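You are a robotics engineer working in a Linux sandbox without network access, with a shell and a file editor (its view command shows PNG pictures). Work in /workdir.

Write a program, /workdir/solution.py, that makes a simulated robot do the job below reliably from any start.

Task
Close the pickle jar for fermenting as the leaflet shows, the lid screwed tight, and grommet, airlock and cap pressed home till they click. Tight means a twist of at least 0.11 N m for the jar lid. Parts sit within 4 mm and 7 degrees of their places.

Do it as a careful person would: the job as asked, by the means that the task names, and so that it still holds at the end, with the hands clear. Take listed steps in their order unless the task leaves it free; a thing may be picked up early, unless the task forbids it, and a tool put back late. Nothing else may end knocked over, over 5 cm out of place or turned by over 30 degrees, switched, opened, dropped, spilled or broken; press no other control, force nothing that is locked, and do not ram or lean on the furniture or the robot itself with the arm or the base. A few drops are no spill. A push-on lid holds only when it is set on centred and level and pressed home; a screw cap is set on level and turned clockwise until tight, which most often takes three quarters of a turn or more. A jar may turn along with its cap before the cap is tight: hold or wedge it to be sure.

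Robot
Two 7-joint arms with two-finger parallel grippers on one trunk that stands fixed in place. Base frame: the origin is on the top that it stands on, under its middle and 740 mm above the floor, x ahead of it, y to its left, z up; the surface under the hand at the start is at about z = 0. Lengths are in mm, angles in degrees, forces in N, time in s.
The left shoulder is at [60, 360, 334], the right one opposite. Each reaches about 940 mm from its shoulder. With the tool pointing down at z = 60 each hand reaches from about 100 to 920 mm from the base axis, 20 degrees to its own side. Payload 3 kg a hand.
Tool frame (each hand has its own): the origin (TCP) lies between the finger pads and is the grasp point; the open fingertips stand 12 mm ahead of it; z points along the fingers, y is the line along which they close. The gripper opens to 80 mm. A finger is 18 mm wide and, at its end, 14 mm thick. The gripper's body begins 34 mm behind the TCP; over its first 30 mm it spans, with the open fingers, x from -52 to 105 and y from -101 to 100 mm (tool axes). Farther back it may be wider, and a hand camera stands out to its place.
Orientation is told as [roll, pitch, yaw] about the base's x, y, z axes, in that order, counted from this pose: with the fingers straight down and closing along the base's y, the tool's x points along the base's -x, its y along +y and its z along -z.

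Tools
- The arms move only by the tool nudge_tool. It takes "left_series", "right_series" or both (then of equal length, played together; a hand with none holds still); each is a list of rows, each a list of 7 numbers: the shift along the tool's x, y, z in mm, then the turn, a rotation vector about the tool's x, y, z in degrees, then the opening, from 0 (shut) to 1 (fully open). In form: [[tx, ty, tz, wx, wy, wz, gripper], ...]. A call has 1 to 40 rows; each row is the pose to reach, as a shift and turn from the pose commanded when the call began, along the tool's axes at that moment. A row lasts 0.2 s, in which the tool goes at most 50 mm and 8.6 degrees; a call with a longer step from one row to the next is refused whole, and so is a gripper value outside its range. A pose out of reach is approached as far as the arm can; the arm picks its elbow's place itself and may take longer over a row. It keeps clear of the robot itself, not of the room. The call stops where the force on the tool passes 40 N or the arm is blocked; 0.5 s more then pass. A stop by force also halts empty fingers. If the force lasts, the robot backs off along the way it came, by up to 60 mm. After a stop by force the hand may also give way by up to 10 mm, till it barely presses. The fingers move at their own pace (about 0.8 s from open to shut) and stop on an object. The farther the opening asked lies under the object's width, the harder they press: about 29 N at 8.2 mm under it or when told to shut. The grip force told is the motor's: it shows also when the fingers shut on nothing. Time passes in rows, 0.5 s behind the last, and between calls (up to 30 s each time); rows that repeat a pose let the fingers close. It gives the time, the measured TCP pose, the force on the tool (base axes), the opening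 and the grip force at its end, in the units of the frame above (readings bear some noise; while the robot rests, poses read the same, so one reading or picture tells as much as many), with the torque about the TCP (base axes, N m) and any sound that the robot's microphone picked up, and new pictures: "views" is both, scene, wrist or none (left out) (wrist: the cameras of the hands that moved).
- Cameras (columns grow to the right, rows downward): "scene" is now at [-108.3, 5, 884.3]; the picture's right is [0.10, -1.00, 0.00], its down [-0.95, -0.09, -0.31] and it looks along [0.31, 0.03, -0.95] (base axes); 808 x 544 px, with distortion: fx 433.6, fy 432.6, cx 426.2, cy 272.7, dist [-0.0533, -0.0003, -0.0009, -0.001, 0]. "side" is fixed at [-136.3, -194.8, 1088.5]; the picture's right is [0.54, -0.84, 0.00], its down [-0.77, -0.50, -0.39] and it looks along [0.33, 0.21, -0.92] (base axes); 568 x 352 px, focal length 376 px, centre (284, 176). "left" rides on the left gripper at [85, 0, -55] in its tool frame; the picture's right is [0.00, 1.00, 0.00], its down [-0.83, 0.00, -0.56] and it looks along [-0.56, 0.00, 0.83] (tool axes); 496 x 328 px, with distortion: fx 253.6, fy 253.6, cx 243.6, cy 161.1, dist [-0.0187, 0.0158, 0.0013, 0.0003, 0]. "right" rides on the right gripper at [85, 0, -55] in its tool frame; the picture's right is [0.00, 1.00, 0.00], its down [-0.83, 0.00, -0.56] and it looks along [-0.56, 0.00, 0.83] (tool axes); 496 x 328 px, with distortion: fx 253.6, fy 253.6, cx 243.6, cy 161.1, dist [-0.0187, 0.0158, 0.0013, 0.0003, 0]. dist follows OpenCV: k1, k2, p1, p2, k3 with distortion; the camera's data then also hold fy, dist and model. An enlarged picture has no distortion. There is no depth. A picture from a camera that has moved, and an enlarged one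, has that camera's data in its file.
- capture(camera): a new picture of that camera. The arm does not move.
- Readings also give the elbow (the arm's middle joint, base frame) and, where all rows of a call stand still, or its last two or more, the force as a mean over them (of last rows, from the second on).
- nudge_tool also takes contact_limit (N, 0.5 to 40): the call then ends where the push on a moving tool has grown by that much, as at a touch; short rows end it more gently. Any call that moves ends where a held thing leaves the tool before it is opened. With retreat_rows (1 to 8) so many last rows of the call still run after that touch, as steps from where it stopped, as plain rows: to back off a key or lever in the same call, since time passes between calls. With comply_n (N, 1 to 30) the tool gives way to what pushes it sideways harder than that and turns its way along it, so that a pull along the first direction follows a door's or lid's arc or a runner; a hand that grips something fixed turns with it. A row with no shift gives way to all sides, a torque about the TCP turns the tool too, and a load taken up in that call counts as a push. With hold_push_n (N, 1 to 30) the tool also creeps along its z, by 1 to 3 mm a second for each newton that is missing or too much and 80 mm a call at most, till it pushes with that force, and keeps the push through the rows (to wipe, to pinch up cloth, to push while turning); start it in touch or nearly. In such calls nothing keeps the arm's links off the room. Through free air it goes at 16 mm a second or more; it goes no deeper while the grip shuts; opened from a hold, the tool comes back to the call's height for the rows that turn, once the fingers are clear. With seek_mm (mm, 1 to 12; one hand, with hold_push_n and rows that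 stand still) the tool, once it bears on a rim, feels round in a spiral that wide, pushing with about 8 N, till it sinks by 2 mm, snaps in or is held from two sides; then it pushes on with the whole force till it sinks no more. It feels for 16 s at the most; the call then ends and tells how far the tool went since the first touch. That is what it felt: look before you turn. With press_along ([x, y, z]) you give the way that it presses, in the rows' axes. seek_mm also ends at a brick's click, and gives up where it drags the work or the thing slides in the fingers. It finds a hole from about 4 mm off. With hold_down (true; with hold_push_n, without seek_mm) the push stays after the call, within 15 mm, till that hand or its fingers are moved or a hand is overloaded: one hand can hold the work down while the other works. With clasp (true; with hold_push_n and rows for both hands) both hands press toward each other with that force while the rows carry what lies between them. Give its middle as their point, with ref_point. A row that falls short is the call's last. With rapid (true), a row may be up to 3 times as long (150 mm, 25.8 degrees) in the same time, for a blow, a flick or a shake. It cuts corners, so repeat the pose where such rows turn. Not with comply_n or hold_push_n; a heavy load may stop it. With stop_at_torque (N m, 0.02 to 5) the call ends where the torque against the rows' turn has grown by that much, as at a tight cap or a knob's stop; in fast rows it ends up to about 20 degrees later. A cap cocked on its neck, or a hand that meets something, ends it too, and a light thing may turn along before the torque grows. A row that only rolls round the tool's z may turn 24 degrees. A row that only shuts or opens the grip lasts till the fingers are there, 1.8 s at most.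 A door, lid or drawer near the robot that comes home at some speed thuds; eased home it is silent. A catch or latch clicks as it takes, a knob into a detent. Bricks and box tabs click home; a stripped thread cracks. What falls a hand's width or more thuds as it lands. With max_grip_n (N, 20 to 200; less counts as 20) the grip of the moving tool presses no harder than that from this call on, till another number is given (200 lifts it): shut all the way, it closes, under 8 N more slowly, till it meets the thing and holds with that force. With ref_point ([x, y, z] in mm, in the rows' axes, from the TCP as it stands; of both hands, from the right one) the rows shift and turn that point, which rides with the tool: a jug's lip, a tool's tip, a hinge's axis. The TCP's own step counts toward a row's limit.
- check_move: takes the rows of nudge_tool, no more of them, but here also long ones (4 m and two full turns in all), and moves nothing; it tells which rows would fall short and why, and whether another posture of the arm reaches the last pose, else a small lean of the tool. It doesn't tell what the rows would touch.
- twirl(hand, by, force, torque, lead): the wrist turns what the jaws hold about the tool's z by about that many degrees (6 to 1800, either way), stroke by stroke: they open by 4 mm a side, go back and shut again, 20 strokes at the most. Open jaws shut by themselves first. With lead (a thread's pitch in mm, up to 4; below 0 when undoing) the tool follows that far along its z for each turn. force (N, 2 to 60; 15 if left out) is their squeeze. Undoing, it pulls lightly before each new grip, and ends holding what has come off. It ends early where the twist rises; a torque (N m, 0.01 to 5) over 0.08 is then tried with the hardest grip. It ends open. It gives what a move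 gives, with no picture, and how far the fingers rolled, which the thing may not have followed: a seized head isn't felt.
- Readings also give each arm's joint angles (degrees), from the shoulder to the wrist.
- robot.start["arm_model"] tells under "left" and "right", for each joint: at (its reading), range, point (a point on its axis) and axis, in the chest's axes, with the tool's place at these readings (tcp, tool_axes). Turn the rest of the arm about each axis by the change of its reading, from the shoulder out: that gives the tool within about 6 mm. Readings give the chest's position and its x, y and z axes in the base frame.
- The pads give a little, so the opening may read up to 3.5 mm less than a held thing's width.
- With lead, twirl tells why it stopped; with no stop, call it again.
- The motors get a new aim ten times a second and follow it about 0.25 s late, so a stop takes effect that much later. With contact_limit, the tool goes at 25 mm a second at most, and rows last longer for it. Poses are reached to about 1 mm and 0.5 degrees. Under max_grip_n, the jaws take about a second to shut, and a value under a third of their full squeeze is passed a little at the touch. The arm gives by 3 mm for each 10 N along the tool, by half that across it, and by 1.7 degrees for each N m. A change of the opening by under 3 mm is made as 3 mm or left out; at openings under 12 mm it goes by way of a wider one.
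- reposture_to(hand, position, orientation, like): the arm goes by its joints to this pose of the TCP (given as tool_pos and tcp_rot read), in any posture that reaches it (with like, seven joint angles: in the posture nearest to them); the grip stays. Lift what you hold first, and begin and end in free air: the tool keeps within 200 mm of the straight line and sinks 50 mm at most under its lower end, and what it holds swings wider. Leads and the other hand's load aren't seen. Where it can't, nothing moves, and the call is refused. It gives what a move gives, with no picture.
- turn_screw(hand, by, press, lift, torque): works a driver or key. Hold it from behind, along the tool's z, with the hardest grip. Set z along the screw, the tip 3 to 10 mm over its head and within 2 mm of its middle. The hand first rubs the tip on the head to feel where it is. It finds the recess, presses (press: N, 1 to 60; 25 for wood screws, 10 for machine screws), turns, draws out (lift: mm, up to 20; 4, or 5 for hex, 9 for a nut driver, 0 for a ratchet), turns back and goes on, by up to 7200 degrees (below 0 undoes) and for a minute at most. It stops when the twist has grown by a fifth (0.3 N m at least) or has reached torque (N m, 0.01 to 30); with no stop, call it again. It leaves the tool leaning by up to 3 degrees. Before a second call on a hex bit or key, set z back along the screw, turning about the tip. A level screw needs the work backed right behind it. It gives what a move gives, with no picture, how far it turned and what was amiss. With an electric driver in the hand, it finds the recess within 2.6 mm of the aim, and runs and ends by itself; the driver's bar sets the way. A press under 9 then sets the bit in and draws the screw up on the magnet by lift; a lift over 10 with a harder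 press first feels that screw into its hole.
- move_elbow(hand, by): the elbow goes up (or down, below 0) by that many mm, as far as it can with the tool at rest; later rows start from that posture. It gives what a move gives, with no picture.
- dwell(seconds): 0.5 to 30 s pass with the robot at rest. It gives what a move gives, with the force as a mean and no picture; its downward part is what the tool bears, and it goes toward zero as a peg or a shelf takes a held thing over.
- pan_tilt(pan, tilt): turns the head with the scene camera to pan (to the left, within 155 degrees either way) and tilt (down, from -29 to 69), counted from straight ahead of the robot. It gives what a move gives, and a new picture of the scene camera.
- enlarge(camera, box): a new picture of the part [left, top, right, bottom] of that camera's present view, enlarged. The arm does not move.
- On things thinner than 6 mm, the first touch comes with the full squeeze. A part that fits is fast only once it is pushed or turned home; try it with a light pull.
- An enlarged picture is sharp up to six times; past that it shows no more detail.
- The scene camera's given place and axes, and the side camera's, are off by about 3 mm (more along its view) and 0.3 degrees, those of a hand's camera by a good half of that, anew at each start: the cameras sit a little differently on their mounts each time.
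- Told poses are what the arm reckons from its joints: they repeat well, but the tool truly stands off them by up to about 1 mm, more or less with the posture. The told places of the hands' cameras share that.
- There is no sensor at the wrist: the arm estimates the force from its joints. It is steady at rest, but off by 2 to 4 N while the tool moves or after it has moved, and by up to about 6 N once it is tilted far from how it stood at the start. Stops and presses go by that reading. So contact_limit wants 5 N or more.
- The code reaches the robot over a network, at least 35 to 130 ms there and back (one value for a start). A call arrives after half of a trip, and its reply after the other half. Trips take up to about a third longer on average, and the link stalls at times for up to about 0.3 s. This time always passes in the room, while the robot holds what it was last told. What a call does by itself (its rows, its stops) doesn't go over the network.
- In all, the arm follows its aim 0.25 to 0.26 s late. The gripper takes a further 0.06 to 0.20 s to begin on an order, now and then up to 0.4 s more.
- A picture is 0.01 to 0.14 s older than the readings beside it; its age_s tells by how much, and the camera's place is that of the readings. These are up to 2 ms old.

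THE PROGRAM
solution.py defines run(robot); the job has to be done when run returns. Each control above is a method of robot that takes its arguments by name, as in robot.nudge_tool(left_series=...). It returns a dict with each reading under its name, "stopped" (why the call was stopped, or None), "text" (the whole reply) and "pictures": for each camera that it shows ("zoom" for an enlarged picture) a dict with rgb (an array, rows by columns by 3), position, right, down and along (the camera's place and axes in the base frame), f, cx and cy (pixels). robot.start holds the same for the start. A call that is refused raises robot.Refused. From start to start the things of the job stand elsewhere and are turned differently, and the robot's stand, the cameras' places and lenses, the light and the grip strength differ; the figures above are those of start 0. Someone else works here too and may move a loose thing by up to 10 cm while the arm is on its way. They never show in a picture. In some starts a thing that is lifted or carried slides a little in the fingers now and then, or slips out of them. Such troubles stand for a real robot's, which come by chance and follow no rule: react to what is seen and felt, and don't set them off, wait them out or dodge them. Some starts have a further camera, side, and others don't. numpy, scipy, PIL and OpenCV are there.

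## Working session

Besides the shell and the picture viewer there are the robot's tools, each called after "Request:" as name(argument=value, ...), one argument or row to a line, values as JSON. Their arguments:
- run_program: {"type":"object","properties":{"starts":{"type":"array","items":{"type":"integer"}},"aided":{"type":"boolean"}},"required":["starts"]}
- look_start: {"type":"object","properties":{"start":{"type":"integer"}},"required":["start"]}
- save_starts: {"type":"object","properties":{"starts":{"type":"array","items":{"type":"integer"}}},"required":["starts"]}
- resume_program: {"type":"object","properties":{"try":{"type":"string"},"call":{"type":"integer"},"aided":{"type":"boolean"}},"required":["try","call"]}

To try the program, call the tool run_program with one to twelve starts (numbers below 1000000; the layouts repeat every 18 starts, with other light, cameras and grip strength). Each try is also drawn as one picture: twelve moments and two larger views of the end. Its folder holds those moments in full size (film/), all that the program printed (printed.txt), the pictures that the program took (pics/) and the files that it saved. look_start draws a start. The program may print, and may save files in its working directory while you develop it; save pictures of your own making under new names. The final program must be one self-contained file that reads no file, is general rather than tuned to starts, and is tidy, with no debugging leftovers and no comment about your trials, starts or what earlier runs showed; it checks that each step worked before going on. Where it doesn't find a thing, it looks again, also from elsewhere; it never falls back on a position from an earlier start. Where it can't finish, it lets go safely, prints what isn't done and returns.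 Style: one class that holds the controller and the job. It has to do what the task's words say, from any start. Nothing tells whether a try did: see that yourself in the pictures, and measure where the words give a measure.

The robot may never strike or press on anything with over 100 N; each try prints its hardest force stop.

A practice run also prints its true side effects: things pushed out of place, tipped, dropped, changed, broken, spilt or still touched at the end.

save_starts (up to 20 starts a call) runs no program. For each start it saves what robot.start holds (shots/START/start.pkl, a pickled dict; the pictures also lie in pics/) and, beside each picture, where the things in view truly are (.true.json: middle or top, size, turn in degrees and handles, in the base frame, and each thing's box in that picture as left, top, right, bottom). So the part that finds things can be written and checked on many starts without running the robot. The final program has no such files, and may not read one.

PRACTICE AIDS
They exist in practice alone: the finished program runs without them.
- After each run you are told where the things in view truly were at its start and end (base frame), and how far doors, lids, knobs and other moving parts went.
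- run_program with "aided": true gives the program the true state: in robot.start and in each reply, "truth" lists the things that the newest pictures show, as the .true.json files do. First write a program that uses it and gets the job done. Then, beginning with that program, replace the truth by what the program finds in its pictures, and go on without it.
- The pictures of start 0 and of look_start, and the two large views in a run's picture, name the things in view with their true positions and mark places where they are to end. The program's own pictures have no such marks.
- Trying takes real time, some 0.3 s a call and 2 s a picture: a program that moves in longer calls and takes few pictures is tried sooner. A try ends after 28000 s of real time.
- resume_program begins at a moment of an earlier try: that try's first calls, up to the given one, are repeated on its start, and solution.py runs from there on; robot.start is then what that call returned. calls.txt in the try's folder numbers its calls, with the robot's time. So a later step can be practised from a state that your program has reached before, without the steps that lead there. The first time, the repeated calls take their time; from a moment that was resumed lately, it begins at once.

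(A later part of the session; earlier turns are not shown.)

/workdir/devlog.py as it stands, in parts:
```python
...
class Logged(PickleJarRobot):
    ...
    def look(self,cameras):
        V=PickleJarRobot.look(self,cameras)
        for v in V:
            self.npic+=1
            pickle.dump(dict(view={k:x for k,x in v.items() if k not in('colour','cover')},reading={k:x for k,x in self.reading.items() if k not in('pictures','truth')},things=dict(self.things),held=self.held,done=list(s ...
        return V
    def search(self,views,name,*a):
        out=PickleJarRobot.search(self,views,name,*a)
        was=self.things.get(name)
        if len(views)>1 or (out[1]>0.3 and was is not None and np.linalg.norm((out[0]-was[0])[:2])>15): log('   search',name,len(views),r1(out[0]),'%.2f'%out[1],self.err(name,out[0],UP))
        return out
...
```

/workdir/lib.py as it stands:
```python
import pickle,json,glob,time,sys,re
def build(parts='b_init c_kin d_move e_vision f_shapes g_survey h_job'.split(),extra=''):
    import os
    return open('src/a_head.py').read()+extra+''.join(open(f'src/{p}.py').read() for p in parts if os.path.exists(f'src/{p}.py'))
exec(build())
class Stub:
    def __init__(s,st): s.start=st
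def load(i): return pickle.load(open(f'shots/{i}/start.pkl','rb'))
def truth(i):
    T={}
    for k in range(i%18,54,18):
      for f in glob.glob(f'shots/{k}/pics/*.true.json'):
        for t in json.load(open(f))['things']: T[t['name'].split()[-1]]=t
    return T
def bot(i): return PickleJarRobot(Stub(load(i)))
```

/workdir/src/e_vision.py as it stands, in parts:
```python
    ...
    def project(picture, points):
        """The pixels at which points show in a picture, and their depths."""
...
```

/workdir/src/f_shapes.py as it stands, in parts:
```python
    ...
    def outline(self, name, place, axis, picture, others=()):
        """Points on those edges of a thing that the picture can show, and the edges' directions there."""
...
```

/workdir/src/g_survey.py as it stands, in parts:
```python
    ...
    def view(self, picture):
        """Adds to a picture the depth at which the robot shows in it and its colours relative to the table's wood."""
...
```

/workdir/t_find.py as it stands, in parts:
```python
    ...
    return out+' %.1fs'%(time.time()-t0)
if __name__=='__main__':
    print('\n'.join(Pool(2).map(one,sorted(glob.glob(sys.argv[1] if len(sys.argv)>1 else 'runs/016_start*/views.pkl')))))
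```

```bash
cd /workdir && cat runs/017_start17/log.txt | cut -c1-190; grep -n "== mount\|== pick" runs/017_start0/log.txt; sed -n '/== pick_up press/,/== pick_up weight/p' runs/017_start0/log.txt | cut -c1-170
```

```text
== survey
   3.0 nudge r [479.4, -355.2, 400.6] [-0.1, 0.0, 0.1] F [-1.2, -0.4, -0.9] Mz -0.05 w 80.0 0.1  
   3.9 nudge l [610.9, 164.9, 400.0] [0.0, 0.0, 0.0] F [-1.5, -0.6, -1.5] Mz 0.04 w 80.0 0.0  
   6.0 repos l [383.0, 478.2, 763.9] [0.0, -0.1, 19.9] F [0.6, -1.5, 0.3] Mz -0.11 w 80.0 0.0  
   8.4 repos r [270.3, -231.3, 466.4] [0.2, 34.1, 0.0] F [1.1, -1.0, -1.5] Mz -0.21 w 80.0 0.2  
   plan ('right', 'park', 20.0, 'room', 78, [63.2, -43.1, -30.5, 131.6, 3.1, 112.6, 45.2])
  13.1 repos r [270.0, 229.1, 466.9] [-0.2, 33.9, -0.1] F [0.8, -2.0, 0.2] Mz -0.24 w 80.0 0.1  
   plan ('right', 'park', 20.0, 'room', 61, [18.1, 38.1, 66.4, 69.7, -0.9, 99.0, 80.9])
   search jar 4 [188.0, 0.0, 0.0] 0.36 err [10.0, -1.0, 0.0] tilt 0
   search lid 4 [112.0, 140.0, 0.0] 0.64 err [3.0, 3.0, 0.0] tilt 0
   search weight 4 [108.0, -112.0, 0.0] 0.56 err [3.0, 2.0, -0.5] tilt 0
   search press 4 [312.0, 204.0, 0.0] 0.70 err [2.0, 3.0, 0.0] tilt 0
   search cap 4 [112.5, -185.0, 0.0] 0.60 err [-1.5, 4.0, -0.5] tilt 0
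   search bell 4 [262.5, 285.0, 0.0] 0.60 err [3.5, 1.0, -0.5] tilt 0
   search grommet 4 [345.0, -120.0, 19.0] 0.55 err [2.0, 1.0, -0.5] tilt 0
   search airlock 4 [337.5, -180.0, 8.0] 0.57 err [1.5, 3.0, 0.0] tilt 0
== pick_up press
  22.9 repos r [312.4, 204.1, 399.7] [0.0, 0.2, 119.9] F [-1.5, -0.3, 0.0] Mz -0.04 w 80.0 0.0  
   plan ('right', 'park', 20.0, 'room', 26, [65.9, 10.3, 0.0, 95.2, 0.0, 74.5, -54.1])
  24.1 nudge r [312.4, 204.1, 399.7] [0.0, 0.2, 119.9] F [-1.5, -0.3, 0.0] Mz -0.05 w 36.0 0.0 {'max_grip_n': 200} 
  27.0 nudge r [310.6, 204.7, 103.1] [-0.1, -0.3, 119.9] F [-0.9, 0.2, 0.6] Mz -0.03 w 36.0 0.1  
   FIT007 press [326.0, 184.8, 0.0] moved [14.0, -19.2, 0.0] lean 0.0 q 0.08 err [-7.0, 34.8, 0.0] tilt 0
!! pick_up Trouble('the press does not stand where it was seen')
Traceback (most recent call last):
  File "solution.py", line 1194, in run
    try: j.run()
         ~~~~~^^
  File "solution.py", line 1128, in run
    self.pick_up(name)
    ~~~~~~~~~~~~^^^^^^
  File "solution.py", line 1186, in g
    try: return f(self,*a,**k)
                ~^^^^^^^^^^^^^
  File "solution.py", line 919, in pick_up
    hand, place, axes = self.hover_over(name)
                        ~~~~~~~~~~~~~~~^^^^^^
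  File "solution.py", line 910, in hover_over
    raise Trouble(f"the {name} does not stand where it was seen")
<run_path>.Trouble: the press does not stand where it was seen

16:== pick_up press
28:== mount press
47:== pick_up weight
62:== mount weight
83:== pick_up lid
111:== pick_up lid
125:== mount lid
194:== pick_up grommet
208:== mount grommet
237:== pick_up airlock
250:== mount airlock
== pick_up press
  25.2 repos r [200.5, 160.4, 399.8] [0.1, 0.1, 120.3] F [0.7, -1.4, -0.1] Mz -0.01 w 80.0 0.0  
   plan ('right', 'park', 20.0, 'room', 28, [74.9, -3.9, 0.0, 113.0, 0.0, 70.9, -45.1])
  26.7 nudge r [200.1, 160.1, 399.9] [0.1, 0.1, 119.9] F [0.2, -2.1, -0.4] Mz 0.04 w 36.2 0.0 {'max_grip_n': 200} 
  29.5 nudge r [200.2, 160.7, 103.3] [0.1, 0.0, 119.9] F [0.2, 1.4, -0.8] Mz 0.11 w 36.2 0.1  
   FIT007 press [197.4, 158.5, 0.0] moved [-2.6, -1.5, 0.0] lean 0.0 q 0.59 err [-0.6, 0.5, 0.0] tilt 0
  30.8 nudge r [197.4, 158.5, 58.7] [-0.4, 0.0, 120.4] F [-0.6, -1.3, -0.2] Mz 0.12 w 36.2 0.0  
  31.6 nudge r [197.4, 158.4, 58.8] [0.0, -0.3, 119.9] F [-0.4, -1.7, -0.3] Mz 0.09 w 36.2 0.0  
  33.6 nudge r [197.4, 158.9, 33.2] [0.3, 0.2, 119.9] F [-0.9, 0.6, 0.4] Mz 0.09 w 36.2 0.0 {'contact_limit': 8} 
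  34.9 nudge r [197.4, 158.9, 33.1] [0.3, 0.2, 119.9] F [-0.7, 0.7, 0.5] Mz 0.08 w 13.1 29.0 {'max_grip_n': 200} 
  36.5 nudge r [197.0, 158.7, 59.0] [0.3, 0.2, 119.9] F [1.0, -0.7, -0.7] Mz 0.09 w 13.1 29.0  
   FIT008 press [197.0, 158.4, 25.8] moved [-0.0, 0.1, -0.1] lean 1.1 q 0.62 err [-0.8, -0.8, -0.2] tilt 0
== mount press
  39.9 nudge r [200.2, 159.6, 103.3] [0.1, 0.0, 119.9] F [-0.2, -1.4, -0.5] Mz 0.28 w 13.1 29.6  
  42.3 nudge r [199.1, 159.0, 400.0] [0.1, 0.1, 119.9] F [0.9, -0.1, -1.3] Mz 0.23 w 13.1 29.1  
  43.9 repos r [171.3, -3.7, 400.0] [-0.2, 1.1, 119.9] F [1.9, -0.5, -0.2] Mz 0.21 w 13.1 29.2  
   plan ('right', 'park', 20.0, 'room', 47, [73.8, -32.9, -0.6, 140.2, -1.3, 73.5, -46.3])
  45.8 nudge r [171.7, -3.6, 258.5] [-0.1, 1.3, 119.9] F [0.0, -0.1, -0.7] Mz 0.06 w 13.1 29.1  
   FIT010 press [172.1, -4.2, 225.3] moved [-0.1, 0.1, 0.0] lean 0.1 q 0.59 err [0.1, -0.2, 0.3] tilt 1
   FIT011 jar [162.5, -6.1, 0.0] moved [-9.5, -2.1, 0.0] lean 0.0 q 0.49 err [-0.5, -0.1, 0.0] tilt 0
  47.5 nudge r [161.9, -5.9, 232.9] [0.4, 1.2, 119.9] F [0.2, 0.1, -0.2] Mz 0.14 w 13.1 28.7  
   FIT012 jar [162.7, -6.3, 0.0] moved [0.2, -0.2, 0.0] lean 0.0 q 0.48 err [-0.3, -0.3, 0.0] tilt 0
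  48.6 nudge r [162.4, -5.5, 217.2] [-0.1, 1.4, 119.9] F [-0.3, 0.0, -0.1] Mz 0.19 w 13.1 29.3  
   FIT013 jar [162.5, -6.3, 0.0] moved [-0.3, -0.0, 0.0] lean 0.0 q 0.46 err [-0.5, -0.3, 0.0] tilt 0
   FIT014 press [162.8, -6.1, 183.8] moved [-0.1, 0.1, -0.2] lean 0.3 q 0.56 err [-0.3, -0.0, -0.2] tilt 1
  49.7 nudge r [162.6, -5.6, 206.0] [-0.1, 1.4, 119.9] F [-0.4, -0.3, -1.2] Mz 0.12 w 13.1 28.4  
  50.4 nudge r [162.6, -5.6, 206.4] [-0.1, 1.4, 119.9] F [-0.2, -0.5, -0.9] Mz 0.09 w 13.1 28.4  
  56.6 nudge r [161.9, -5.1, 158.5] [0.1, 1.0, 119.9] F [-0.5, -0.6, 1.2] Mz 0.15 w 13.1 28.8 {'contact_limit': 6.0} ["stopped in row 27 (right hand): the force on the to
  57.6 nudge r [161.8, -5.2, 158.4] [0.1, 1.0, 119.9] F [-0.3, -0.7, 0.5] Mz 0.16 w 23.0 0.1 {'max_grip_n': 200} 
  59.3 nudge r [161.7, -5.8, 208.5] [0.1, 1.0, 119.9] F [0.2, -1.0, -0.9] Mz 0.06 w 23.0 0.2  
   FIT015 press [162.3, -5.6, 124.1] moved [-0.2, 0.7, -0.9] lean 0.0 q 0.55 err [0.3, 0.4, -0.9] tilt 0
== pick_up weight
```

```bash
cd /workdir && sed -i 's/x\[:160\]/x[x.find("):")+1:][:110]/' devlog.py && ls runs/017_start17 runs/017_start17/pics; sed -n '/== mount weight/,$p' runs/017_start0/log.txt | grep -v "Traceback\|File\|^    [a-z~^]" | cut -c1-210 | sed "s/{'max_grip_n': 200}//; s/nudge //; s/stopped in row//" | awk 'NR>14' | head -190
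```

```text
runs/017_start17:
calls.txt
film
film.png
fit007_press.pkl
log.txt
pics
printed.txt
solution.py
view001.pkl
view002.pkl
view003.pkl
view004.pkl
view005.pkl
view006.pkl

runs/017_start17/pics:
000_left.json
000_left.png
000_right.json
000_right.png
000_scene.json
000_scene.png
000_side.json
000_side.png
007_right.json
007_right.png
011_right.json
011_right.png
012_scene.json
012_scene.png
013_side.json
013_side.png
018_right.json
018_right.png
020_right.json
020_right.png
021_zoom.json
021_zoom.png
  98.6 l [163.6, -4.2, 200.2] [0.0, -1.7, -119.9] F [-0.8, -1.5, -0.5] Mz -0.03 w 25.4 29.3  
  99.3 l [163.7, -4.4, 200.8] [0.0, -1.7, -119.9] F [-0.6, -0.9, 0.2] Mz -0.09 w 25.4 29.1  
 100.1 l [162.6, -3.7, 201.7] [-0.3, -1.3, -119.9] F [0.1, -0.9, -1.2] Mz -0.04 w 25.4 28.6  
 105.9 l [162.4, -4.5, 155.6] [-0.3, -1.2, -119.9] F [-0.3, -1.2, 0.9] Mz -0.06 w 25.4 28.8 {'contact_limit': 6.0} [" 25 (left hand): the force on the tool changed by as much as was asked; t
 106.9 l [162.2, -4.9, 156.2] [-0.2, -1.2, -119.9] F [0.3, -2.9, 2.5] Mz -0.09 w 32.2 0.1  
 108.6 l [162.9, -2.9, 205.0] [-0.2, -1.3, -119.9] F [-0.1, -0.4, -1.9] Mz -0.04 w 35.4 0.0  
   FIT026 weight [161.2, -4.1, 128.0] moved [-1.3, 1.0, -0.0] lean 0.0 q 0.47 err [0.2, -0.1, 0.5] tilt 0
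== pick_up lid
 112.3 l [163.1, -5.8, 253.0] [0.0, 1.1, -120.2] F [-0.3, -1.4, -1.1] Mz -0.23 w 35.4 0.1  
 113.8 l [162.5, -6.4, 400.2] [-0.2, 1.3, -120.2] F [1.8, -1.1, -1.7] Mz -0.07 w 35.4 0.0  
 120.0 repos l [-58.1, 683.1, 763.6] [0.2, 0.2, 110.0] F [1.5, -0.8, -0.9] Mz -0.14 w 35.4 0.2  
 124.2 repos r [88.7, 205.0, 400.0] [0.1, -15.0, 129.8] F [0.2, -0.6, -0.6] Mz 0.08 w 23.0 0.0  
   plan ('right', 'park', 110.0, 'room', 14, [29.1, -8.2, 52.6, 116.9, 20.5, 59.4, -57.2])
 125.4 r [89.6, 205.1, 400.0] [0.1, -15.1, 129.8] F [-0.1, -0.2, 0.0] Mz 0.1 w 64.3 0.1  
 128.3 r [90.1, 205.1, 101.2] [-0.2, -14.7, 130.4] F [0.3, -0.3, -0.5] Mz 0.12 w 64.3 0.1  
   FIT029 lid [81.9, 214.7, 0.0] moved [-2.1, 2.7, 0.0] lean 0.0 q 0.60 err [-0.1, -0.3, 0.0] tilt 0
 129.7 r [82.5, 213.8, 59.2] [0.2, -15.0, 129.8] F [1.1, -1.1, -0.8] Mz 0.06 w 64.3 0.0  
 130.4 r [82.5, 214.9, 59.4] [0.2, -15.0, 129.8] F [0.8, -1.8, 0.1] Mz 0.16 w 64.3 0.0  
 132.4 r [81.7, 215.3, 33.1] [-0.1, -15.4, 129.9] F [-1.1, -1.5, 0.2] Mz 0.08 w 64.3 0.1 {'contact_limit': 8} 
 133.9 r [81.6, 215.1, 33.0] [-0.6, -15.1, 130.3] F [-0.4, -1.8, -0.9] Mz 0.07 w 40.6 28.7  
 135.5 r [81.6, 214.8, 58.7] [-0.5, -15.2, 130.3] F [-1.0, -1.8, -1.0] Mz 0.01 w 40.6 29.1  
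   FIT030 lid [82.4, 214.2, 25.5] moved [0.4, -0.4, -0.2] lean 0.5 q 0.48 err [0.3, -0.9, -0.5] tilt 0
== set_down
 142.2 r [90.0, 205.4, 101.5] [0.2, -15.0, 130.1] F [-1.2, -1.2, -2.0] Mz 0.15 w 40.6 28.3  
 144.5 r [89.3, 204.8, 400.3] [0.0, -15.1, 129.7] F [0.7, -1.6, -0.5] Mz 0.15 w 40.6 29.1  
   REFUSED reposture_to it found no way there; nothing moved
   REFUSED reposture_to it found no way there; nothing moved
 147.8 repos r [318.8, -20.5, 399.5] [0.2, -15.0, -150.2] F [0.4, -1.0, 0.3] Mz 0.13 w 40.6 28.6  
   plan ('right', 'park', 110.0, 'room', 28, [46.1, -14.4, 3.7, 122.2, 6.0, 86.6, -161.5])
 150.9 r [318.5, -20.4, 103.8] [-0.2, -15.3, -149.6] F [-0.2, -0.6, 1.4] Mz 0.16 w 40.6 29.3  
   FIT032 lid [318.9, -20.0, 70.5] moved [-0.3, -0.2, -0.1] lean 0.8 q 0.50 err [1.2, 1.0, -0.5] tilt 0
 153.1 r [318.8, -20.0, 40.8] [-0.2, -14.5, -149.6] F [0.7, -1.5, 0.4] Mz 0.12 w 40.6 29.3  
 154.8 r [318.7, -20.0, 33.1] [-0.3, -14.8, -149.5] F [-2.0, -1.3, 4.6] Mz 0.13 w 40.6 28.8 {'contact_limit': 6.0} 
 155.8 r [318.6, -20.0, 31.2] [-0.1, -14.3, -150.0] F [-0.3, -0.3, 0.8] Mz 0.02 w 50.6 0.1  
 157.3 r [319.5, -20.1, 78.3] [-0.3, -14.7, -149.5] F [-0.6, -0.7, -0.7] Mz 0.22 w 50.6 0.1  
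== pick_up lid
 161.3 r [318.4, -20.2, 103.9] [-0.1, -15.3, -149.5] F [0.0, 0.1, 1.2] Mz 0.12 w 50.6 0.1  
 163.7 r [319.7, -19.2, 399.5] [0.0, -15.3, -150.1] F [-1.4, -1.0, 1.3] Mz 0.08 w 50.6 0.0  
 166.4 repos r [319.6, -19.1, 399.9] [0.0, 0.1, 119.9] F [0.2, -1.0, -0.2] Mz 0.08 w 50.6 0.2  
   plan ('right', 'park', 110.0, 'room', 26, [19.6, -27.0, 28.5, 132.4, 13.2, 72.1, -78.7])
 167.4 r [319.6, -19.2, 399.7] [0.1, 0.0, 119.9] F [0.2, -1.0, -0.3] Mz 0.09 w 63.7 0.0  
 170.2 r [319.5, -19.2, 100.8] [0.1, 0.0, 120.0] F [-0.1, -0.8, 2.1] Mz 0.03 w 63.7 0.1  
   FIT035 lid [318.7, -20.8, 0.0] moved [-0.7, -1.3, 0.0] lean 0.0 q 0.63 err [-0.3, -0.8, 0.0] tilt 0
 171.6 r [318.9, -20.0, 57.2] [0.1, 0.0, 120.0] F [-0.2, -0.3, -0.6] Mz 0.17 w 63.7 0.0  
 172.3 r [319.0, -21.0, 57.2] [0.0, 0.0, 120.0] F [0.2, -0.6, -0.3] Mz 0.19 w 63.7 0.1  
 174.3 r [318.3, -21.4, 31.2] [-0.4, 0.2, 120.0] F [0.1, -1.2, -0.2] Mz 0.04 w 63.7 0.3 {'contact_limit': 8} 
 175.8 r [318.3, -21.4, 31.1] [-0.5, 0.2, 120.0] F [0.3, -1.0, -0.3] Mz 0.04 w 41.4 28.9  
 177.4 r [318.7, -21.7, 56.7] [-0.5, 0.2, 120.0] F [0.8, -0.3, -1.6] Mz 0.23 w 41.4 28.8  
   FIT036 lid [318.8, -21.3, 25.5] moved [0.0, -0.0, -0.1] lean 0.5 q 0.57 err [0.6, -0.3, -0.5] tilt 0
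== mount lid
 179.3 r [319.1, -19.6, 101.4] [0.0, 0.0, 119.9] F [-0.9, -0.8, -1.5] Mz 0.0 w 41.4 28.8  
 181.6 r [320.7, -18.8, 400.7] [0.3, -0.3, 120.0] F [-0.7, -2.1, -1.8] Mz 0.01 w 41.4 29.3  
 184.0 repos r [162.2, -6.1, 399.6] [0.0, 0.2, 119.9] F [-0.2, -1.3, -0.2] Mz 0.06 w 41.4 29.1  
   plan ('right', 'park', 110.0, 'room', 45, [73.9, -34.4, -0.1, 141.5, -0.1, 73.0, -46.1])
 185.9 r [162.9, -6.0, 256.5] [-0.1, 0.1, 119.9] F [-0.2, -0.9, -0.5] Mz 0.14 w 41.4 29.4  
   FIT038 lid [162.7, -5.6, 225.1] moved [-0.0, 0.1, -0.1] lean 0.4 q 0.51 err [-0.4, -0.5, 0.1] tilt 0
   FIT039 jar [162.7, -5.6, 0.0] moved [0.2, 0.2, 0.0] lean 0.0 q 0.49 err [-0.3, 0.4, 0.0] tilt 0
 187.6 r [163.2, -6.3, 231.8] [0.3, -0.5, 119.9] F [-0.3, -0.8, 0.9] Mz 0.18 w 41.4 28.6  
   FIT040 jar [162.9, -6.0, 0.0] moved [0.2, -0.4, 0.0] lean 0.0 q 0.47 err [-0.1, 0.0, 0.0] tilt 0
 188.7 r [163.0, -6.9, 214.7] [-0.2, -0.2, 119.9] F [-1.1, -0.8, -1.2] Mz 0.24 w 41.4 28.9  
   FIT041 jar [162.7, -6.2, 0.0] moved [-0.3, -0.3, 0.0] lean 0.0 q 0.47 err [-0.3, -0.2, 0.0] tilt 0
   FIT042 lid [162.8, -6.3, 183.4] moved [0.0, -0.0, 0.0] lean 0.3 q 0.51 err [-0.2, -0.4, -0.6] tilt 1
 189.7 r [163.1, -6.5, 205.1] [0.0, 0.2, 119.9] F [-1.2, -0.9, 0.0] Mz 0.21 w 41.4 29.3  
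 190.5 r [163.1, -6.6, 204.9] [0.0, 0.2, 119.9] F [-1.1, -1.0, 0.1] Mz 0.2 w 41.4 29.2  
 191.3 r [162.9, -6.5, 203.7] [0.0, 0.2, 119.9] F [-0.7, -0.9, -0.2] Mz 0.3 w 41.4 28.6  
 192.0 r [163.0, -6.6, 204.3] [-0.2, -0.2, 119.9] F [-1.5, -0.4, 0.1] Mz 0.15 w 41.4 29.4  
 194.0 r [163.2, -7.4, 194.3] [-0.2, -0.3, 119.9] F [-0.2, -5.0, 0.4] Mz 0.16 w 41.4 28.9 {'contact_limit': 6.0} [" 7 (right hand): the force on the tool changed by as much as was asked; the
== screw_lid right
 199.2 r [162.4, -6.2, 193.2] [0.3, -0.4, 45.1] F [-4.7, -6.3, 19.0] Mz 0.11 w 41.4 28.9 {'hold_push_n': 18.0, 'stop_at_torque': 0.3} 
 200.2 r [161.7, -6.6, 193.2] [0.3, -0.2, 45.1] F [-2.9, -4.9, 6.1] Mz 0.15 w 41.4 29.5  
 202.0 r [161.4, -6.9, 193.0] [0.3, -0.2, 45.1] F [1.2, -0.3, 0.1] Mz 0.08 w 51.4 0.0  
 203.2 r [163.6, -6.3, 217.9] [0.3, -0.3, 45.1] F [0.1, -1.4, -0.5] Mz 0.11 w 51.4 0.0  
 208.3 r [163.8, -6.3, 217.2] [-0.3, 0.1, -164.9] F [1.9, -0.4, -0.1] Mz 0.16 w 51.4 0.3  
   FIT043 lid [163.2, -6.0, 162.6] moved [0.6, 0.2, 0.7] lean 0.0 q 0.54 err [1.2, -0.0, 0.6] tilt 0
 209.3 r [163.8, -5.6, 207.4] [-0.3, 0.1, -165.1] F [0.9, -0.5, 0.1] Mz 0.21 w 51.4 0.1  
 210.5 r [163.4, -6.1, 195.3] [-0.3, 0.1, -165.1] F [0.2, -1.2, 1.0] Mz 0.03 w 51.4 0.0 {'contact_limit': 8} 
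 211.8 r [163.3, -5.8, 195.1] [-0.3, 0.1, -165.1] F [0.7, -1.3, 1.2] Mz 0.08 w 41.3 28.8  
 223.6 r [162.4, -5.5, 193.2] [0.2, -0.6, 44.9] F [-5.5, -7.1, 18.6] Mz 0.11 w 41.3 28.5 {'hold_push_n': 18.0, 'stop_at_torque': 0.3} 
 224.6 r [161.9, -6.2, 192.9] [0.3, -0.6, 44.9] F [-5.0, -4.5, 7.3] Mz 0.16 w 41.3 28.9  
 226.4 r [161.5, -6.4, 192.8] [0.2, -0.7, 44.9] F [-0.4, -1.7, -0.9] Mz 0.16 w 51.4 0.0  
 227.5 r [163.5, -4.5, 216.8] [0.2, -0.1, 44.9] F [1.2, -0.8, 0.0] Mz 0.13 w 51.4 0.1  
 232.7 r [163.8, -5.3, 216.8] [-0.6, 0.3, -165.1] F [-1.1, -2.6, -1.7] Mz 0.09 w 51.4 0.1  
   FIT044 lid [162.9, -5.9, 160.7] moved [0.2, 0.3, 0.1] lean 0.0 q 0.54 err [0.9, 0.1, -0.3] tilt 0
 233.7 r [163.2, -5.8, 205.8] [-0.1, 0.2, -165.3] F [-0.1, 1.0, -0.5] Mz 0.05 w 51.4 0.0  
 234.8 r [162.4, -5.6, 192.9] [-0.1, 0.2, -165.3] F [-1.1, -1.3, -1.0] Mz 0.15 w 51.4 0.0 {'contact_limit': 8} 
 236.2 r [162.7, -5.6, 192.9] [-0.6, -0.2, -165.3] F [-0.4, 0.0, -0.5] Mz 0.17 w 41.0 28.4  
 244.8 r [162.1, -5.8, 190.7] [0.4, -0.5, 44.9] F [-5.3, -3.0, 16.2] Mz 0.22 w 40.8 27.6 {'hold_push_n': 18.0, 'stop_at_torque': 0.3} 
 245.7 r [161.9, -5.6, 190.7] [0.3, -0.4, 44.8] F [-3.5, -3.3, 8.8] Mz 0.16 w 40.8 28.5  
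 247.5 r [161.0, -6.1, 190.7] [0.2, -0.5, 44.8] F [1.0, -0.3, -0.4] Mz 0.2 w 50.9 0.1  
 248.7 r [163.3, -5.0, 214.2] [0.5, -0.1, 44.8] F [0.3, -0.9, 1.7] Mz 0.16 w 50.9 0.0  
 253.8 r [164.0, -5.2, 214.1] [-0.2, 0.2, -164.8] F [-1.1, -0.7, 0.0] Mz 0.06 w 50.9 0.3  
   FIT045 lid [162.4, -5.3, 159.1] moved [-0.2, 0.9, 0.5] lean 0.0 q 0.54 err [0.4, 0.7, 0.1] tilt 0
 254.9 r [162.3, -5.0, 203.8] [-0.2, 0.2, -165.0] F [-0.7, -2.4, -1.3] Mz 0.01 w 50.9 0.0  
 256.0 r [162.3, -5.5, 191.6] [-0.7, -0.2, -165.3] F [0.8, -1.6, -0.5] Mz 0.25 w 50.9 0.1 {'contact_limit': 8} 
 257.6 r [162.3, -5.2, 191.6] [-0.6, -0.2, -165.3] F [0.0, -1.5, -0.4] Mz 0.22 w 40.6 28.7  
 266.1 r [161.4, -4.6, 189.7] [0.3, -0.5, 45.2] F [-6.4, -5.5, 18.3] Mz 0.4 w 40.6 29.1 {'hold_push_n': 18.0, 'stop_at_torque': 0.3} 
 267.1 r [161.5, -5.0, 189.8] [0.5, -0.5, 44.9] F [-3.2, -0.8, 2.2] Mz 0.3 w 40.6 28.9  
 268.9 r [160.6, -4.9, 189.6] [0.3, -0.6, 44.9] F [0.9, -2.0, 0.1] Mz 0.31 w 50.6 0.1  
 270.1 r [163.3, -5.8, 214.1] [0.6, -0.3, 44.9] F [0.0, -1.8, -0.5] Mz 0.04 w 50.6 0.0  
 275.2 r [163.1, -5.4, 213.4] [-0.2, 0.2, -165.0] F [-0.2, 0.3, -2.0] Mz 0.11 w 50.6 0.1  
   FIT046 lid [161.7, -4.2, 157.2] moved [-1.0, 2.0, 0.0] lean 0.0 q 0.53 err [0.7, -0.2, 0.2] tilt 0
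 276.2 r [162.3, -4.0, 201.8] [-0.2, 0.2, -165.2] F [-0.3, -1.1, -1.3] Mz 0.14 w 50.6 0.1  
 277.4 r [161.4, -4.1, 189.6] [-0.8, -0.3, -165.2] F [0.0, -0.4, 0.0] Mz 0.28 w 50.6 0.0 {'contact_limit': 8} 
 279.0 r [161.4, -4.2, 189.7] [-0.8, -0.2, -165.2] F [-0.1, -0.3, 0.1] Mz 0.25 w 41.0 28.8  
 281.8 r [161.9, -4.7, 189.0] [-0.5, -0.2, 174.8] F [-0.1, -1.6, 0.0] Mz 0.11 w 41.3 29.1 {'hold_push_n': 18.0, 'stop_at_torque': 0.3} [' 12 (right hand): the torque grew by the amount asked
 282.7 r [161.9, -4.7, 189.0] [-0.5, -0.2, 174.8] F [-0.4, -1.1, 0.3] Mz 0.16 w 51.4 0.0  
 283.9 r [161.6, -5.1, 215.6] [-0.5, -0.2, 174.8] F [-1.3, -0.3, -0.1] Mz 0.15 w 51.4 0.0  
 285.2 r [161.3, -4.6, 215.2] [-0.4, 0.2, -165.2] F [0.8, -0.8, -1.4] Mz 0.12 w 51.4 0.0  
   FIT047 lid [161.4, -4.4, 157.1] moved [-1.3, 1.9, 0.6] lean 0.0 q 0.54 err [0.4, 0.6, 0.1] tilt 0
 286.2 r [161.4, -4.1, 201.8] [-0.5, 0.2, -165.3] F [-1.5, 0.1, 0.6] Mz 0.17 w 51.4 0.0  
 287.5 r [161.4, -4.3, 189.8] [-0.4, 0.1, -164.8] F [0.6, -1.2, -0.7] Mz 0.14 w 51.4 0.1 {'contact_limit': 8} 
 289.0 r [161.4, -4.5, 189.7] [-0.4, 0.1, -164.7] F [-0.1, -1.3, -0.7] Mz 0.14 w 41.4 28.8  
 291.0 r [161.9, -4.7, 188.8] [-0.1, 0.2, -167.1] F [1.6, -2.0, 0.1] Mz 0.17 w 41.3 28.5 {'hold_push_n': 18.0, 'stop_at_torque': 0.39} [' 8 (right hand): the torque grew by the amount asked;
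 292.1 r [161.9, -4.3, 189.6] [-0.1, 0.2, -167.1] F [-0.2, -0.6, 0.7] Mz 0.21 w 51.2 0.0  
 293.3 r [162.2, -4.9, 214.4] [-0.1, 0.2, -167.1] F [-1.0, -0.9, -0.2] Mz 0.09 w 51.2 0.1  
 296.2 r [162.2, -5.0, 214.2] [-0.3, -0.4, 119.7] F [-0.8, -0.3, 0.8] Mz 0.01 w 51.2 0.0  
   FIT048 lid [161.1, -5.6, 157.3] moved [-1.6, 0.6, 1.1] lean 0.0 q 0.57 err [0.1, -0.6, 0.3] tilt 0
   FIT049 lid [161.1, -5.7, 157.3] moved [0.0, -0.1, 0.0] lean 0.0 q 0.56 err [0.1, -0.7, 0.3] tilt 0
== pick_up grommet
 300.4 r [162.0, -6.1, 256.8] [-0.2, 0.0, 119.9] F [-1.1, -1.2, -1.1] Mz 0.23 w 51.2 0.1  
 302.0 r [163.3, -6.1, 399.8] [0.3, 0.1, 119.9] F [1.0, -0.7, 0.2] Mz 0.0 w 51.2 0.1  
 305.3 repos r [383.2, -478.2, 763.3] [0.1, -0.1, -20.3] F [0.1, -1.0, -0.3] Mz 0.05 w 51.2 0.0  
 312.9 repos l [240.0, -145.5, 399.7] [-0.2, 0.0, 140.0] F [0.2, -0.7, 0.5] Mz -0.18 w 35.4 0.0  
   plan ('left', 'park', 20.0, 'room', 14, [102.7, -5.1, -31.2, 113.5, -2.8, 70.9, -147.5])
 313.9 l [240.1, -145.5, 399.7] [-0.2, 0.0, 140.0] F [0.1, -0.8, 0.5] Mz -0.18 w 42.4 0.0  
 316.7 l [238.9, -145.1, 112.7] [0.1, 0.1, 139.9] F [-0.8, -1.6, 0.9] Mz -0.13 w 42.4 0.0  
   FIT052 grommet [238.2, -143.8, 19.0] moved [-1.8, 1.2, 0.0] lean 0.0 q 0.71 err [-0.8, 0.2, -0.5] tilt 0
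 318.0 l [238.2, -143.6, 68.1] [0.1, -0.1, 140.0] F [1.1, 0.0, 0.7] Mz -0.12 w 42.4 0.0  
 319.9 l [238.3, -144.8, 41.5] [0.1, 0.0, 140.0] F [-0.5, -0.9, 1.0] Mz -0.01 w 42.4 0.1 {'contact_limit': 8} 
 322.1 l [238.3, -144.7, 41.6] [0.1, 0.0, 140.0] F [0.0, -1.6, 1.4] Mz -0.06 w 14.7 16.3 {'max_grip_n': 20} 
 323.7 l [238.5, -143.5, 67.1] [0.1, 0.0, 140.0] F [-0.5, -1.2, -1.2] Mz -0.23 w 14.7 16.3  
   FIT053 grommet [230.1, -136.5, 42.5] moved [-7.9, 6.6, -2.0] lean 34.3 q 0.53 err [-4.8, 4.1, -3.7] tilt 0
== mount grommet
 326.9 l [239.5, -145.3, 112.3] [0.0, 0.0, 139.9] F [-0.1, -1.1, -0.5] Mz -0.39 w 14.7 16.1  
 329.3 l [240.4, -145.6, 400.5] [0.0, 0.0, 140.0] F [0.4, -1.0, -0.8] Mz -0.14 w 14.7 16.5  
   REFUSED reposture_to it found no way there; nothing moved
 333.5 repos l [162.0, -9.8, 400.0] [0.2, 34.4, -75.2] F [1.5, 1.1, 1.1] Mz -0.08 w 14.7 15.9  
   plan ('left', 'park', 20.0, 'room', 73, [74.7, -8.1, -0.1, 115.7, -0.2, 106.7, -0.3])
 335.4 l [162.3, -11.1, 272.8] [0.2, 34.3, -74.7] F [0.5, 1.1, 0.6] Mz -0.05 w 14.7 16.3  
   FIT055 grommet [162.0, -9.7, 243.8] moved [0.9, -3.3, -2.5] lean 8.5 q 0.41 err [0.6, -4.3, -8.8] tilt 34
   FIT056 lid [160.1, -4.9, 157.3] moved [-1.0, 0.7, 0.0] lean 0.0 q 0.66 err [-0.9, 0.1, 0.3] tilt 0
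 336.7 l [162.2, -10.4, 250.1] [-0.3, 42.6, -75.1] F [-0.6, 2.5, 2.1] Mz -0.01 w 14.7 16.8  
   FIT057 lid [160.5, -5.0, 157.3] moved [0.4, -0.1, 0.0] lean 0.0 q 0.67 err [-0.5, 0.0, 0.3] tilt 0
 337.8 l [160.7, -10.6, 234.7] [-0.3, 42.5, -75.1] F [1.2, 2.9, 2.7] Mz 0.07 w 14.7 16.6  
 338.5 l [162.2, -10.6, 234.7] [-0.2, 43.0, -75.0] F [0.0, 3.5, 1.0] Mz -0.05 w 14.7 16.3  
   FIT058 lid [160.4, -5.0, 157.3] moved [-0.1, 0.0, 0.0] lean 0.0 q 0.65 err [-0.6, 0.0, 0.3] tilt 0
   FIT059 grommet [160.2, -3.5, 214.9] moved [-0.4, 1.5, 8.7] lean 3.1 q 0.45 err [0.1, -1.0, -0.6] tilt 43
 340.3 l [162.3, -12.8, 213.1] [0.6, 46.3, -74.4] F [2.1, 1.9, 1.0] Mz 0.21 w 21.1 20.7  
 341.0 l [163.2, -12.7, 214.1] [-0.2, 45.8, -75.0] F [1.9, 2.9, 0.5] Mz -0.08 w 21.6 19.4  
 341.8 l [162.0, -13.8, 214.0] [-0.1, 46.4, -74.9] F [1.2, 2.7, 1.7] Mz 0.0 w 21.6 19.1  
 342.5 l [163.3, -12.8, 213.8] [-0.1, 46.3, -74.9] F [0.3, 2.4, 0.5] Mz -0.03 w 21.6 19.7  
 344.3 l [163.3, -13.5, 208.5] [-0.1, 46.4, -74.9] F [0.4, 3.5, 2.1] Mz 0.08 w 21.6 18.9 {'contact_limit': 6.0} [" 6 (left hand): the force on the tool changed by as much as was asked; the c
 345.5 l [163.3, -13.6, 208.5] [-0.1, 46.5, -74.9] F [0.0, 5.3, 8.6] Mz 0.08 w 21.6 19.2  
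 346.6 l [163.2, -13.6, 208.4] [0.0, 46.7, -74.8] F [-0.7, 7.7, 18.3] Mz 0.09 w 21.6 18.7  
 347.8 l [163.0, -13.9, 207.6] [0.0, 46.7, -74.8] F [-1.1, 8.8, 23.9] Mz 0.09 w 21.8 19.4  
 348.8 l [163.1, -14.1, 207.1] [0.0, 46.6, -74.8] F [-1.0, 7.4, 26.9] Mz 0.09 w 21.8 19.8  
 349.5 l [163.3, -14.5, 206.1] [-0.1, 46.5, -74.9] F [0.1, 7.2, 28.9] Mz 0.2 w 21.8 19.3  
 350.7 l [163.3, -14.3, 206.2] [-0.1, 46.3, -74.9] F [1.4, 0.8, 4.7] Mz 0.2 w 21.6 18.9  
 351.8 l [163.2, -13.2, 206.1] [-0.1, 46.3, -74.9] F [2.0, 2.4, 0.9] Mz 0.24 w 37.6 0.0  
 353.6 l [162.4, -14.2, 256.0] [-0.1, 46.3, -74.9] F [1.0, 3.3, -0.6] Mz 0.0 w 37.6 0.1  
   FIT060 grommet [160.0, -5.2, 191.6] moved [-0.4, -0.2, 9.6] lean 0.0 q 0.35 err [-1.0, -0.2, 2.1] tilt 55
== pick_up airlock
 357.1 l [162.6, -10.0, 272.7] [0.1, 34.2, -74.8] F [0.4, 1.5, 0.2] Mz -0.12 w 37.6 0.1  
 358.7 l [162.3, -10.8, 400.7] [0.1, 34.2, -74.8] F [1.6, 2.3, -0.6] Mz 0.04 w 37.6 0.1  
 360.6 repos l [257.1, -205.1, 399.8] [-0.4, 0.1, -120.1] F [-0.9, -1.1, -0.2] Mz -0.07 w 37.6 0.1  
   plan ('left', 'park', 20.0, 'room', 25, [70.7, 6.7, 0.0, 99.9, 0.0, 73.4, -49.3])
 361.6 l [257.1, -205.4, 399.7] [-0.3, 0.0, -120.0] F [-0.9, -0.8, 0.0] Mz -0.12 w 51.5 0.0  
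 364.2 l [258.8, -205.1, 146.3] [0.3, 0.0, -120.0] F [-0.2, -1.0, 1.6] Mz -0.05 w 51.5 0.0  
   FIT063 airlock [255.7, -204.1, 8.0] moved [-1.8, 0.9, 0.0] lean 0.0 q 0.55 err [-0.3, -0.1, 0.0] tilt 0
 365.5 l [256.4, -204.1, 101.7] [0.1, 0.1, -120.0] F [0.3, -1.0, 0.7] Mz -0.11 w 51.5 0.0  
 367.5 l [255.6, -204.0, 76.0] [0.1, 0.1, -120.0] F [-0.7, -0.8, 1.6] Mz 0.03 w 51.5 0.1 {'contact_limit': 8} 
 369.0 l [255.2, -204.1, 76.0] [-0.2, -0.1, -120.0] F [-1.2, -2.3, 0.9] Mz 0.0 w 30.9 28.7  
 370.6 l [254.8, -204.2, 101.9] [-0.2, -0.1, -120.0] F [-0.5, -2.0, -0.7] Mz -0.06 w 30.9 29.3  
   FIT064 airlock [254.5, -204.2, 34.2] moved [-0.2, -0.4, 0.3] lean 0.4 q 0.43 err [-1.2, -0.1, 0.2] tilt 0
== mount airlock
 373.9 l [258.0, -204.4, 146.8] [0.2, 0.1, -120.0] F [0.0, -0.3, -0.4] Mz -0.09 w 30.9 29.1  
 376.1 l [257.9, -204.8, 400.5] [0.0, -0.3, -120.0] F [-0.6, -0.6, -2.5] Mz 0.02 w 30.9 28.9  
 378.0 repos l [159.9, -4.5, 400.2] [-0.1, 0.2, -119.9] F [0.0, -1.7, 0.0] Mz -0.14 w 30.9 28.9  
   plan ('left', 'park', 20.0, 'room', 62, [74.8, -32.4, -0.1, 140.0, -0.2, 72.5, -45.2])
 379.2 l [160.5, -6.0, 322.6] [-0.1, 0.2, -120.0] F [-1.7, -0.9, 0.4] Mz 0.05 w 30.9 28.9  
   FIT066 airlock [160.8, -5.2, 255.0] moved [0.3, 0.5, 0.1] lean 0.3 q 0.40 err [-0.2, -0.5, -0.0] tilt 0
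   FIT067 lid [160.7, -4.7, 157.3] moved [0.4, 0.3, 0.0] lean 0.0 q 0.57 err [-0.3, 0.3, 0.3] tilt 0
 380.7 l [160.9, -5.4, 298.5] [0.2, -0.2, -120.0] F [-1.6, -1.0, 1.2] Mz -0.01 w 30.9 28.8  
   FIT068 grommet [161.7, -4.4, 182.0] moved [1.0, 0.3, 0.0] lean 0.0 q 0.26 err [0.7, 0.6, -7.5] tilt 55
 381.8 l [161.3, -4.0, 282.1] [0.1, -0.2, -120.0] F [-1.0, -1.5, 1.7] Mz -0.04 w 30.9 29.0  
   FIT069 grommet [161.2, -4.0, 182.0] moved [-0.5, 0.4, 0.0] lean 0.0 q 0.29 err [0.2, 1.0, -7.5] tilt 55
   FIT070 airlock [161.3, -4.2, 214.4] moved [-0.3, -0.5, -0.1] lean 0.3 q 0.39 err [-0.6, -0.0, 0.3] tilt 1
 382.9 l [161.7, -5.8, 281.9] [-0.1, 0.1, -120.0] F [-1.8, 2.6, 26.4] Mz -0.1 w 30.9 29.0  
 383.7 l [161.1, -6.4, 274.0] [0.4, -0.5, -120.0] F [-2.4, -1.0, 32.0] Mz -0.05 w 30.9 28.7  
 384.4 l [161.6, -5.3, 274.0] [0.6, -0.2, -120.1] F [-0.5, -4.3, 36.6] Mz -0.04 w 30.9 28.5  
```

```bash
cd /workdir && cat > t_show.py <<'F'
# usage: t_show.py cols width files... ; draws fit overlays or plain views to v/a.png
from lib import *
from PIL import Image
j=bot(0)
def draw(f,W):
    d=pickle.load(open(f,'rb'))
    if 'view' in d: im=d['view']['rgb'].copy(); k=W/im.shape[1]; im=cv2.resize(im,None,fx=k,fy=k,interpolation=cv2.INTER_AREA)
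    else:
        p=d['picture']; k=W/max(p['rgb'].shape[:2]); im=cv2.resize(p['rgb'],None,fx=k,fy=k,interpolation=cv2.INTER_CUBIC)
        pts,_=j.outline(d['name'],*d['out'][:2],p,d['others'])
        for u,v in j.project(p,pts)[0]*k: cv2.circle(im,(int(u),int(v)),1,(255,0,255),-1)
    cv2.putText(im,f.split('/')[-2][4:]+' '+f.split('/')[-1][:-4],(3,12),0,.45,(255,0,0),1); return im
def sheet(ims,cols):
    H=max(i.shape[0] for i in ims); W=max(i.shape[1] for i in ims); S=np.zeros((H*-(-len(ims)//cols),W*cols,3),np.uint8)
    for n,i in enumerate(ims): S[n//cols*H:n//cols*H+i.shape[0],n%cols*W:n%cols*W+i.shape[1]]=i
    Image.fromarray(S).save('v/a.png')
if __name__=='__main__': sheet([draw(f,int(sys.argv[2])) for f in sys.argv[3:]],int(sys.argv[1]))
F
python3 t_show.py 3 420 runs/017_start0/fit05[235]*.pkl runs/017_start17/view00[56].pkl runs/017_start17/fit007*; tail -32 runs/017_start13/log.txt | grep -v "File\|^    [a-z~^ ]" | cut -c1-200
```

```text
!! mount Trouble('the right hand was stopped on its way: stopped in row 1 (right hand): the held thing left the tool; the commanded pose is now the measured one')
Traceback (most recent call last):
<run_path>.Trouble: the right hand was stopped on its way: stopped in row 1 (right hand): the held thing left the tool; the commanded pose is now the measured one
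```

View /workdir/v/a.png

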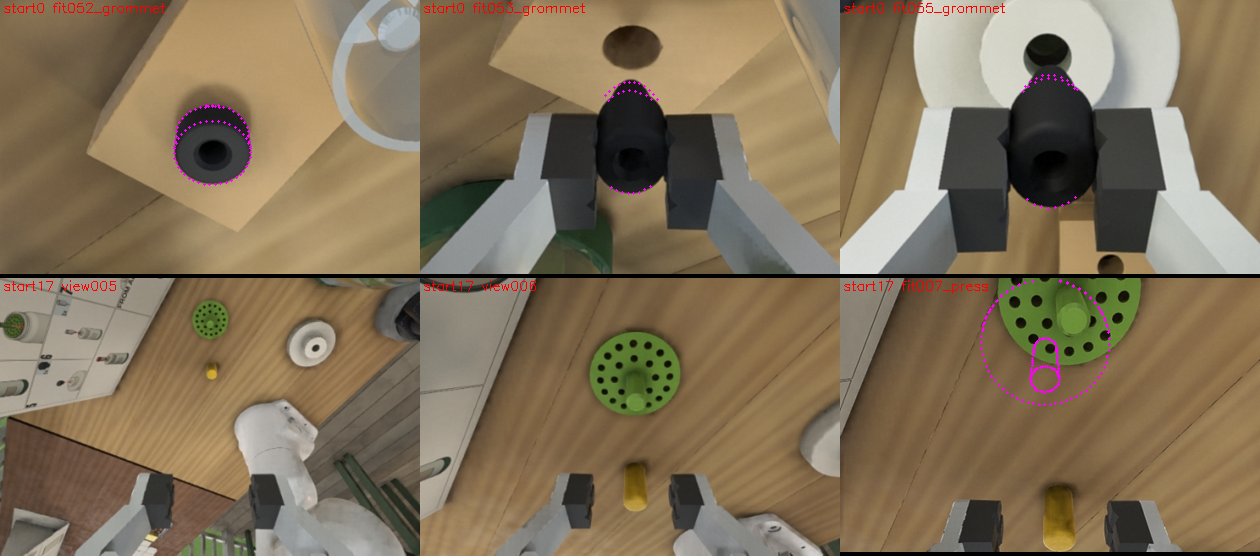

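```bash
cd /workdir && grep -B9 -m1 "^!!" runs/017_start13/log.txt | cut -c1-170
```

```text
 170.4 nudge r [339.8, -19.2, 58.0] [0.1, 0.3, 119.6] F [0.1, 1.9, -1.1] Mz 0.02 w 63.6 0.0  
 171.2 nudge r [339.6, -19.3, 56.9] [0.0, -0.2, 120.1] F [0.4, 1.4, -0.8] Mz -0.02 w 63.6 0.1  
 173.1 nudge r [340.0, -18.9, 31.4] [0.0, -0.2, 120.1] F [-2.7, 0.7, 2.6] Mz 0.26 w 63.6 0.1 {'contact_limit': 8} 
 174.7 nudge r [339.7, -18.7, 31.2] [0.1, 0.2, 120.2] F [-2.6, 0.1, 2.7] Mz 0.18 w 40.8 49.9 {'max_grip_n': 200} 
 176.2 nudge r [339.7, -19.1, 57.1] [0.1, 0.2, 120.2] F [-2.2, 1.7, -1.7] Mz -0.12 w 40.8 49.9  
   FIT036 lid [339.6, -19.1, 25.9] moved [-0.2, 0.3, 0.0] lean 0.1 q 0.55 err [0.7, -1.1, -0.1] tilt 0
== mount lid
 178.1 nudge r [340.2, -19.4, 101.0] [-0.2, -0.2, 119.8] F [-0.7, -0.4, -1.2] Mz -0.15 w 41.8 0.4  
 178.7 nudge r [340.3, -18.9, 107.2] [-0.2, -0.2, 119.8] F [0.0, -0.5, -1.4] Mz -0.14 w 0.0 38.6  ['stopped in row 1 (right hand): the held thing left the tool; the comma
!! mount Trouble('the right hand was stopped on its way: stopped in row 1 (right hand): the held thing left the tool; the commanded pose is now the measured one')
```

```bash
cd /workdir && cat > t_view.py <<'F'
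from lib import *
def restore(f):
    d=pickle.load(open(f,'rb')); i=int(re.search(r'start(\d+)',f).group(1)); j=bot(i%18)
    j.reading=d['reading']; j.things=d['things']; j.held=d['held']; j.done=d['done']; j.leaflet=d['leaflet']
    j.picture=lambda c:d['view']
    return j,d
if __name__=='__main__':
  for f in sys.argv[1:]:
    j,d=restore(f); v=j.view(d['view']); print(f,'uncovered',(v['cover']>0).mean(),j.search([v],'press',j.things['press'][0][:2],(125,125)))
    v=j.look(['right'])[0]; print('   with leaflet',(v['cover']>0).mean(),j.search([v],'press',j.things['press'][0][:2],(125,125)))
F
python3 t_view.py runs/017_start17/view00[56].pkl
```

```text
runs/017_start17/view005.pkl uncovered 1.0 (array([307., 199.,   0.]), np.float32(0.60765964))
   with leaflet 0.840436909913454 (array([307., 199.,   0.]), np.float32(0.60765964))
runs/017_start17/view006.pkl uncovered 1.0 (array([315., 191.,   0.]), np.float32(0.60233337))
   with leaflet 0.8516977281667978 (array([315., 191.,   0.]), np.float32(0.60233337))
```

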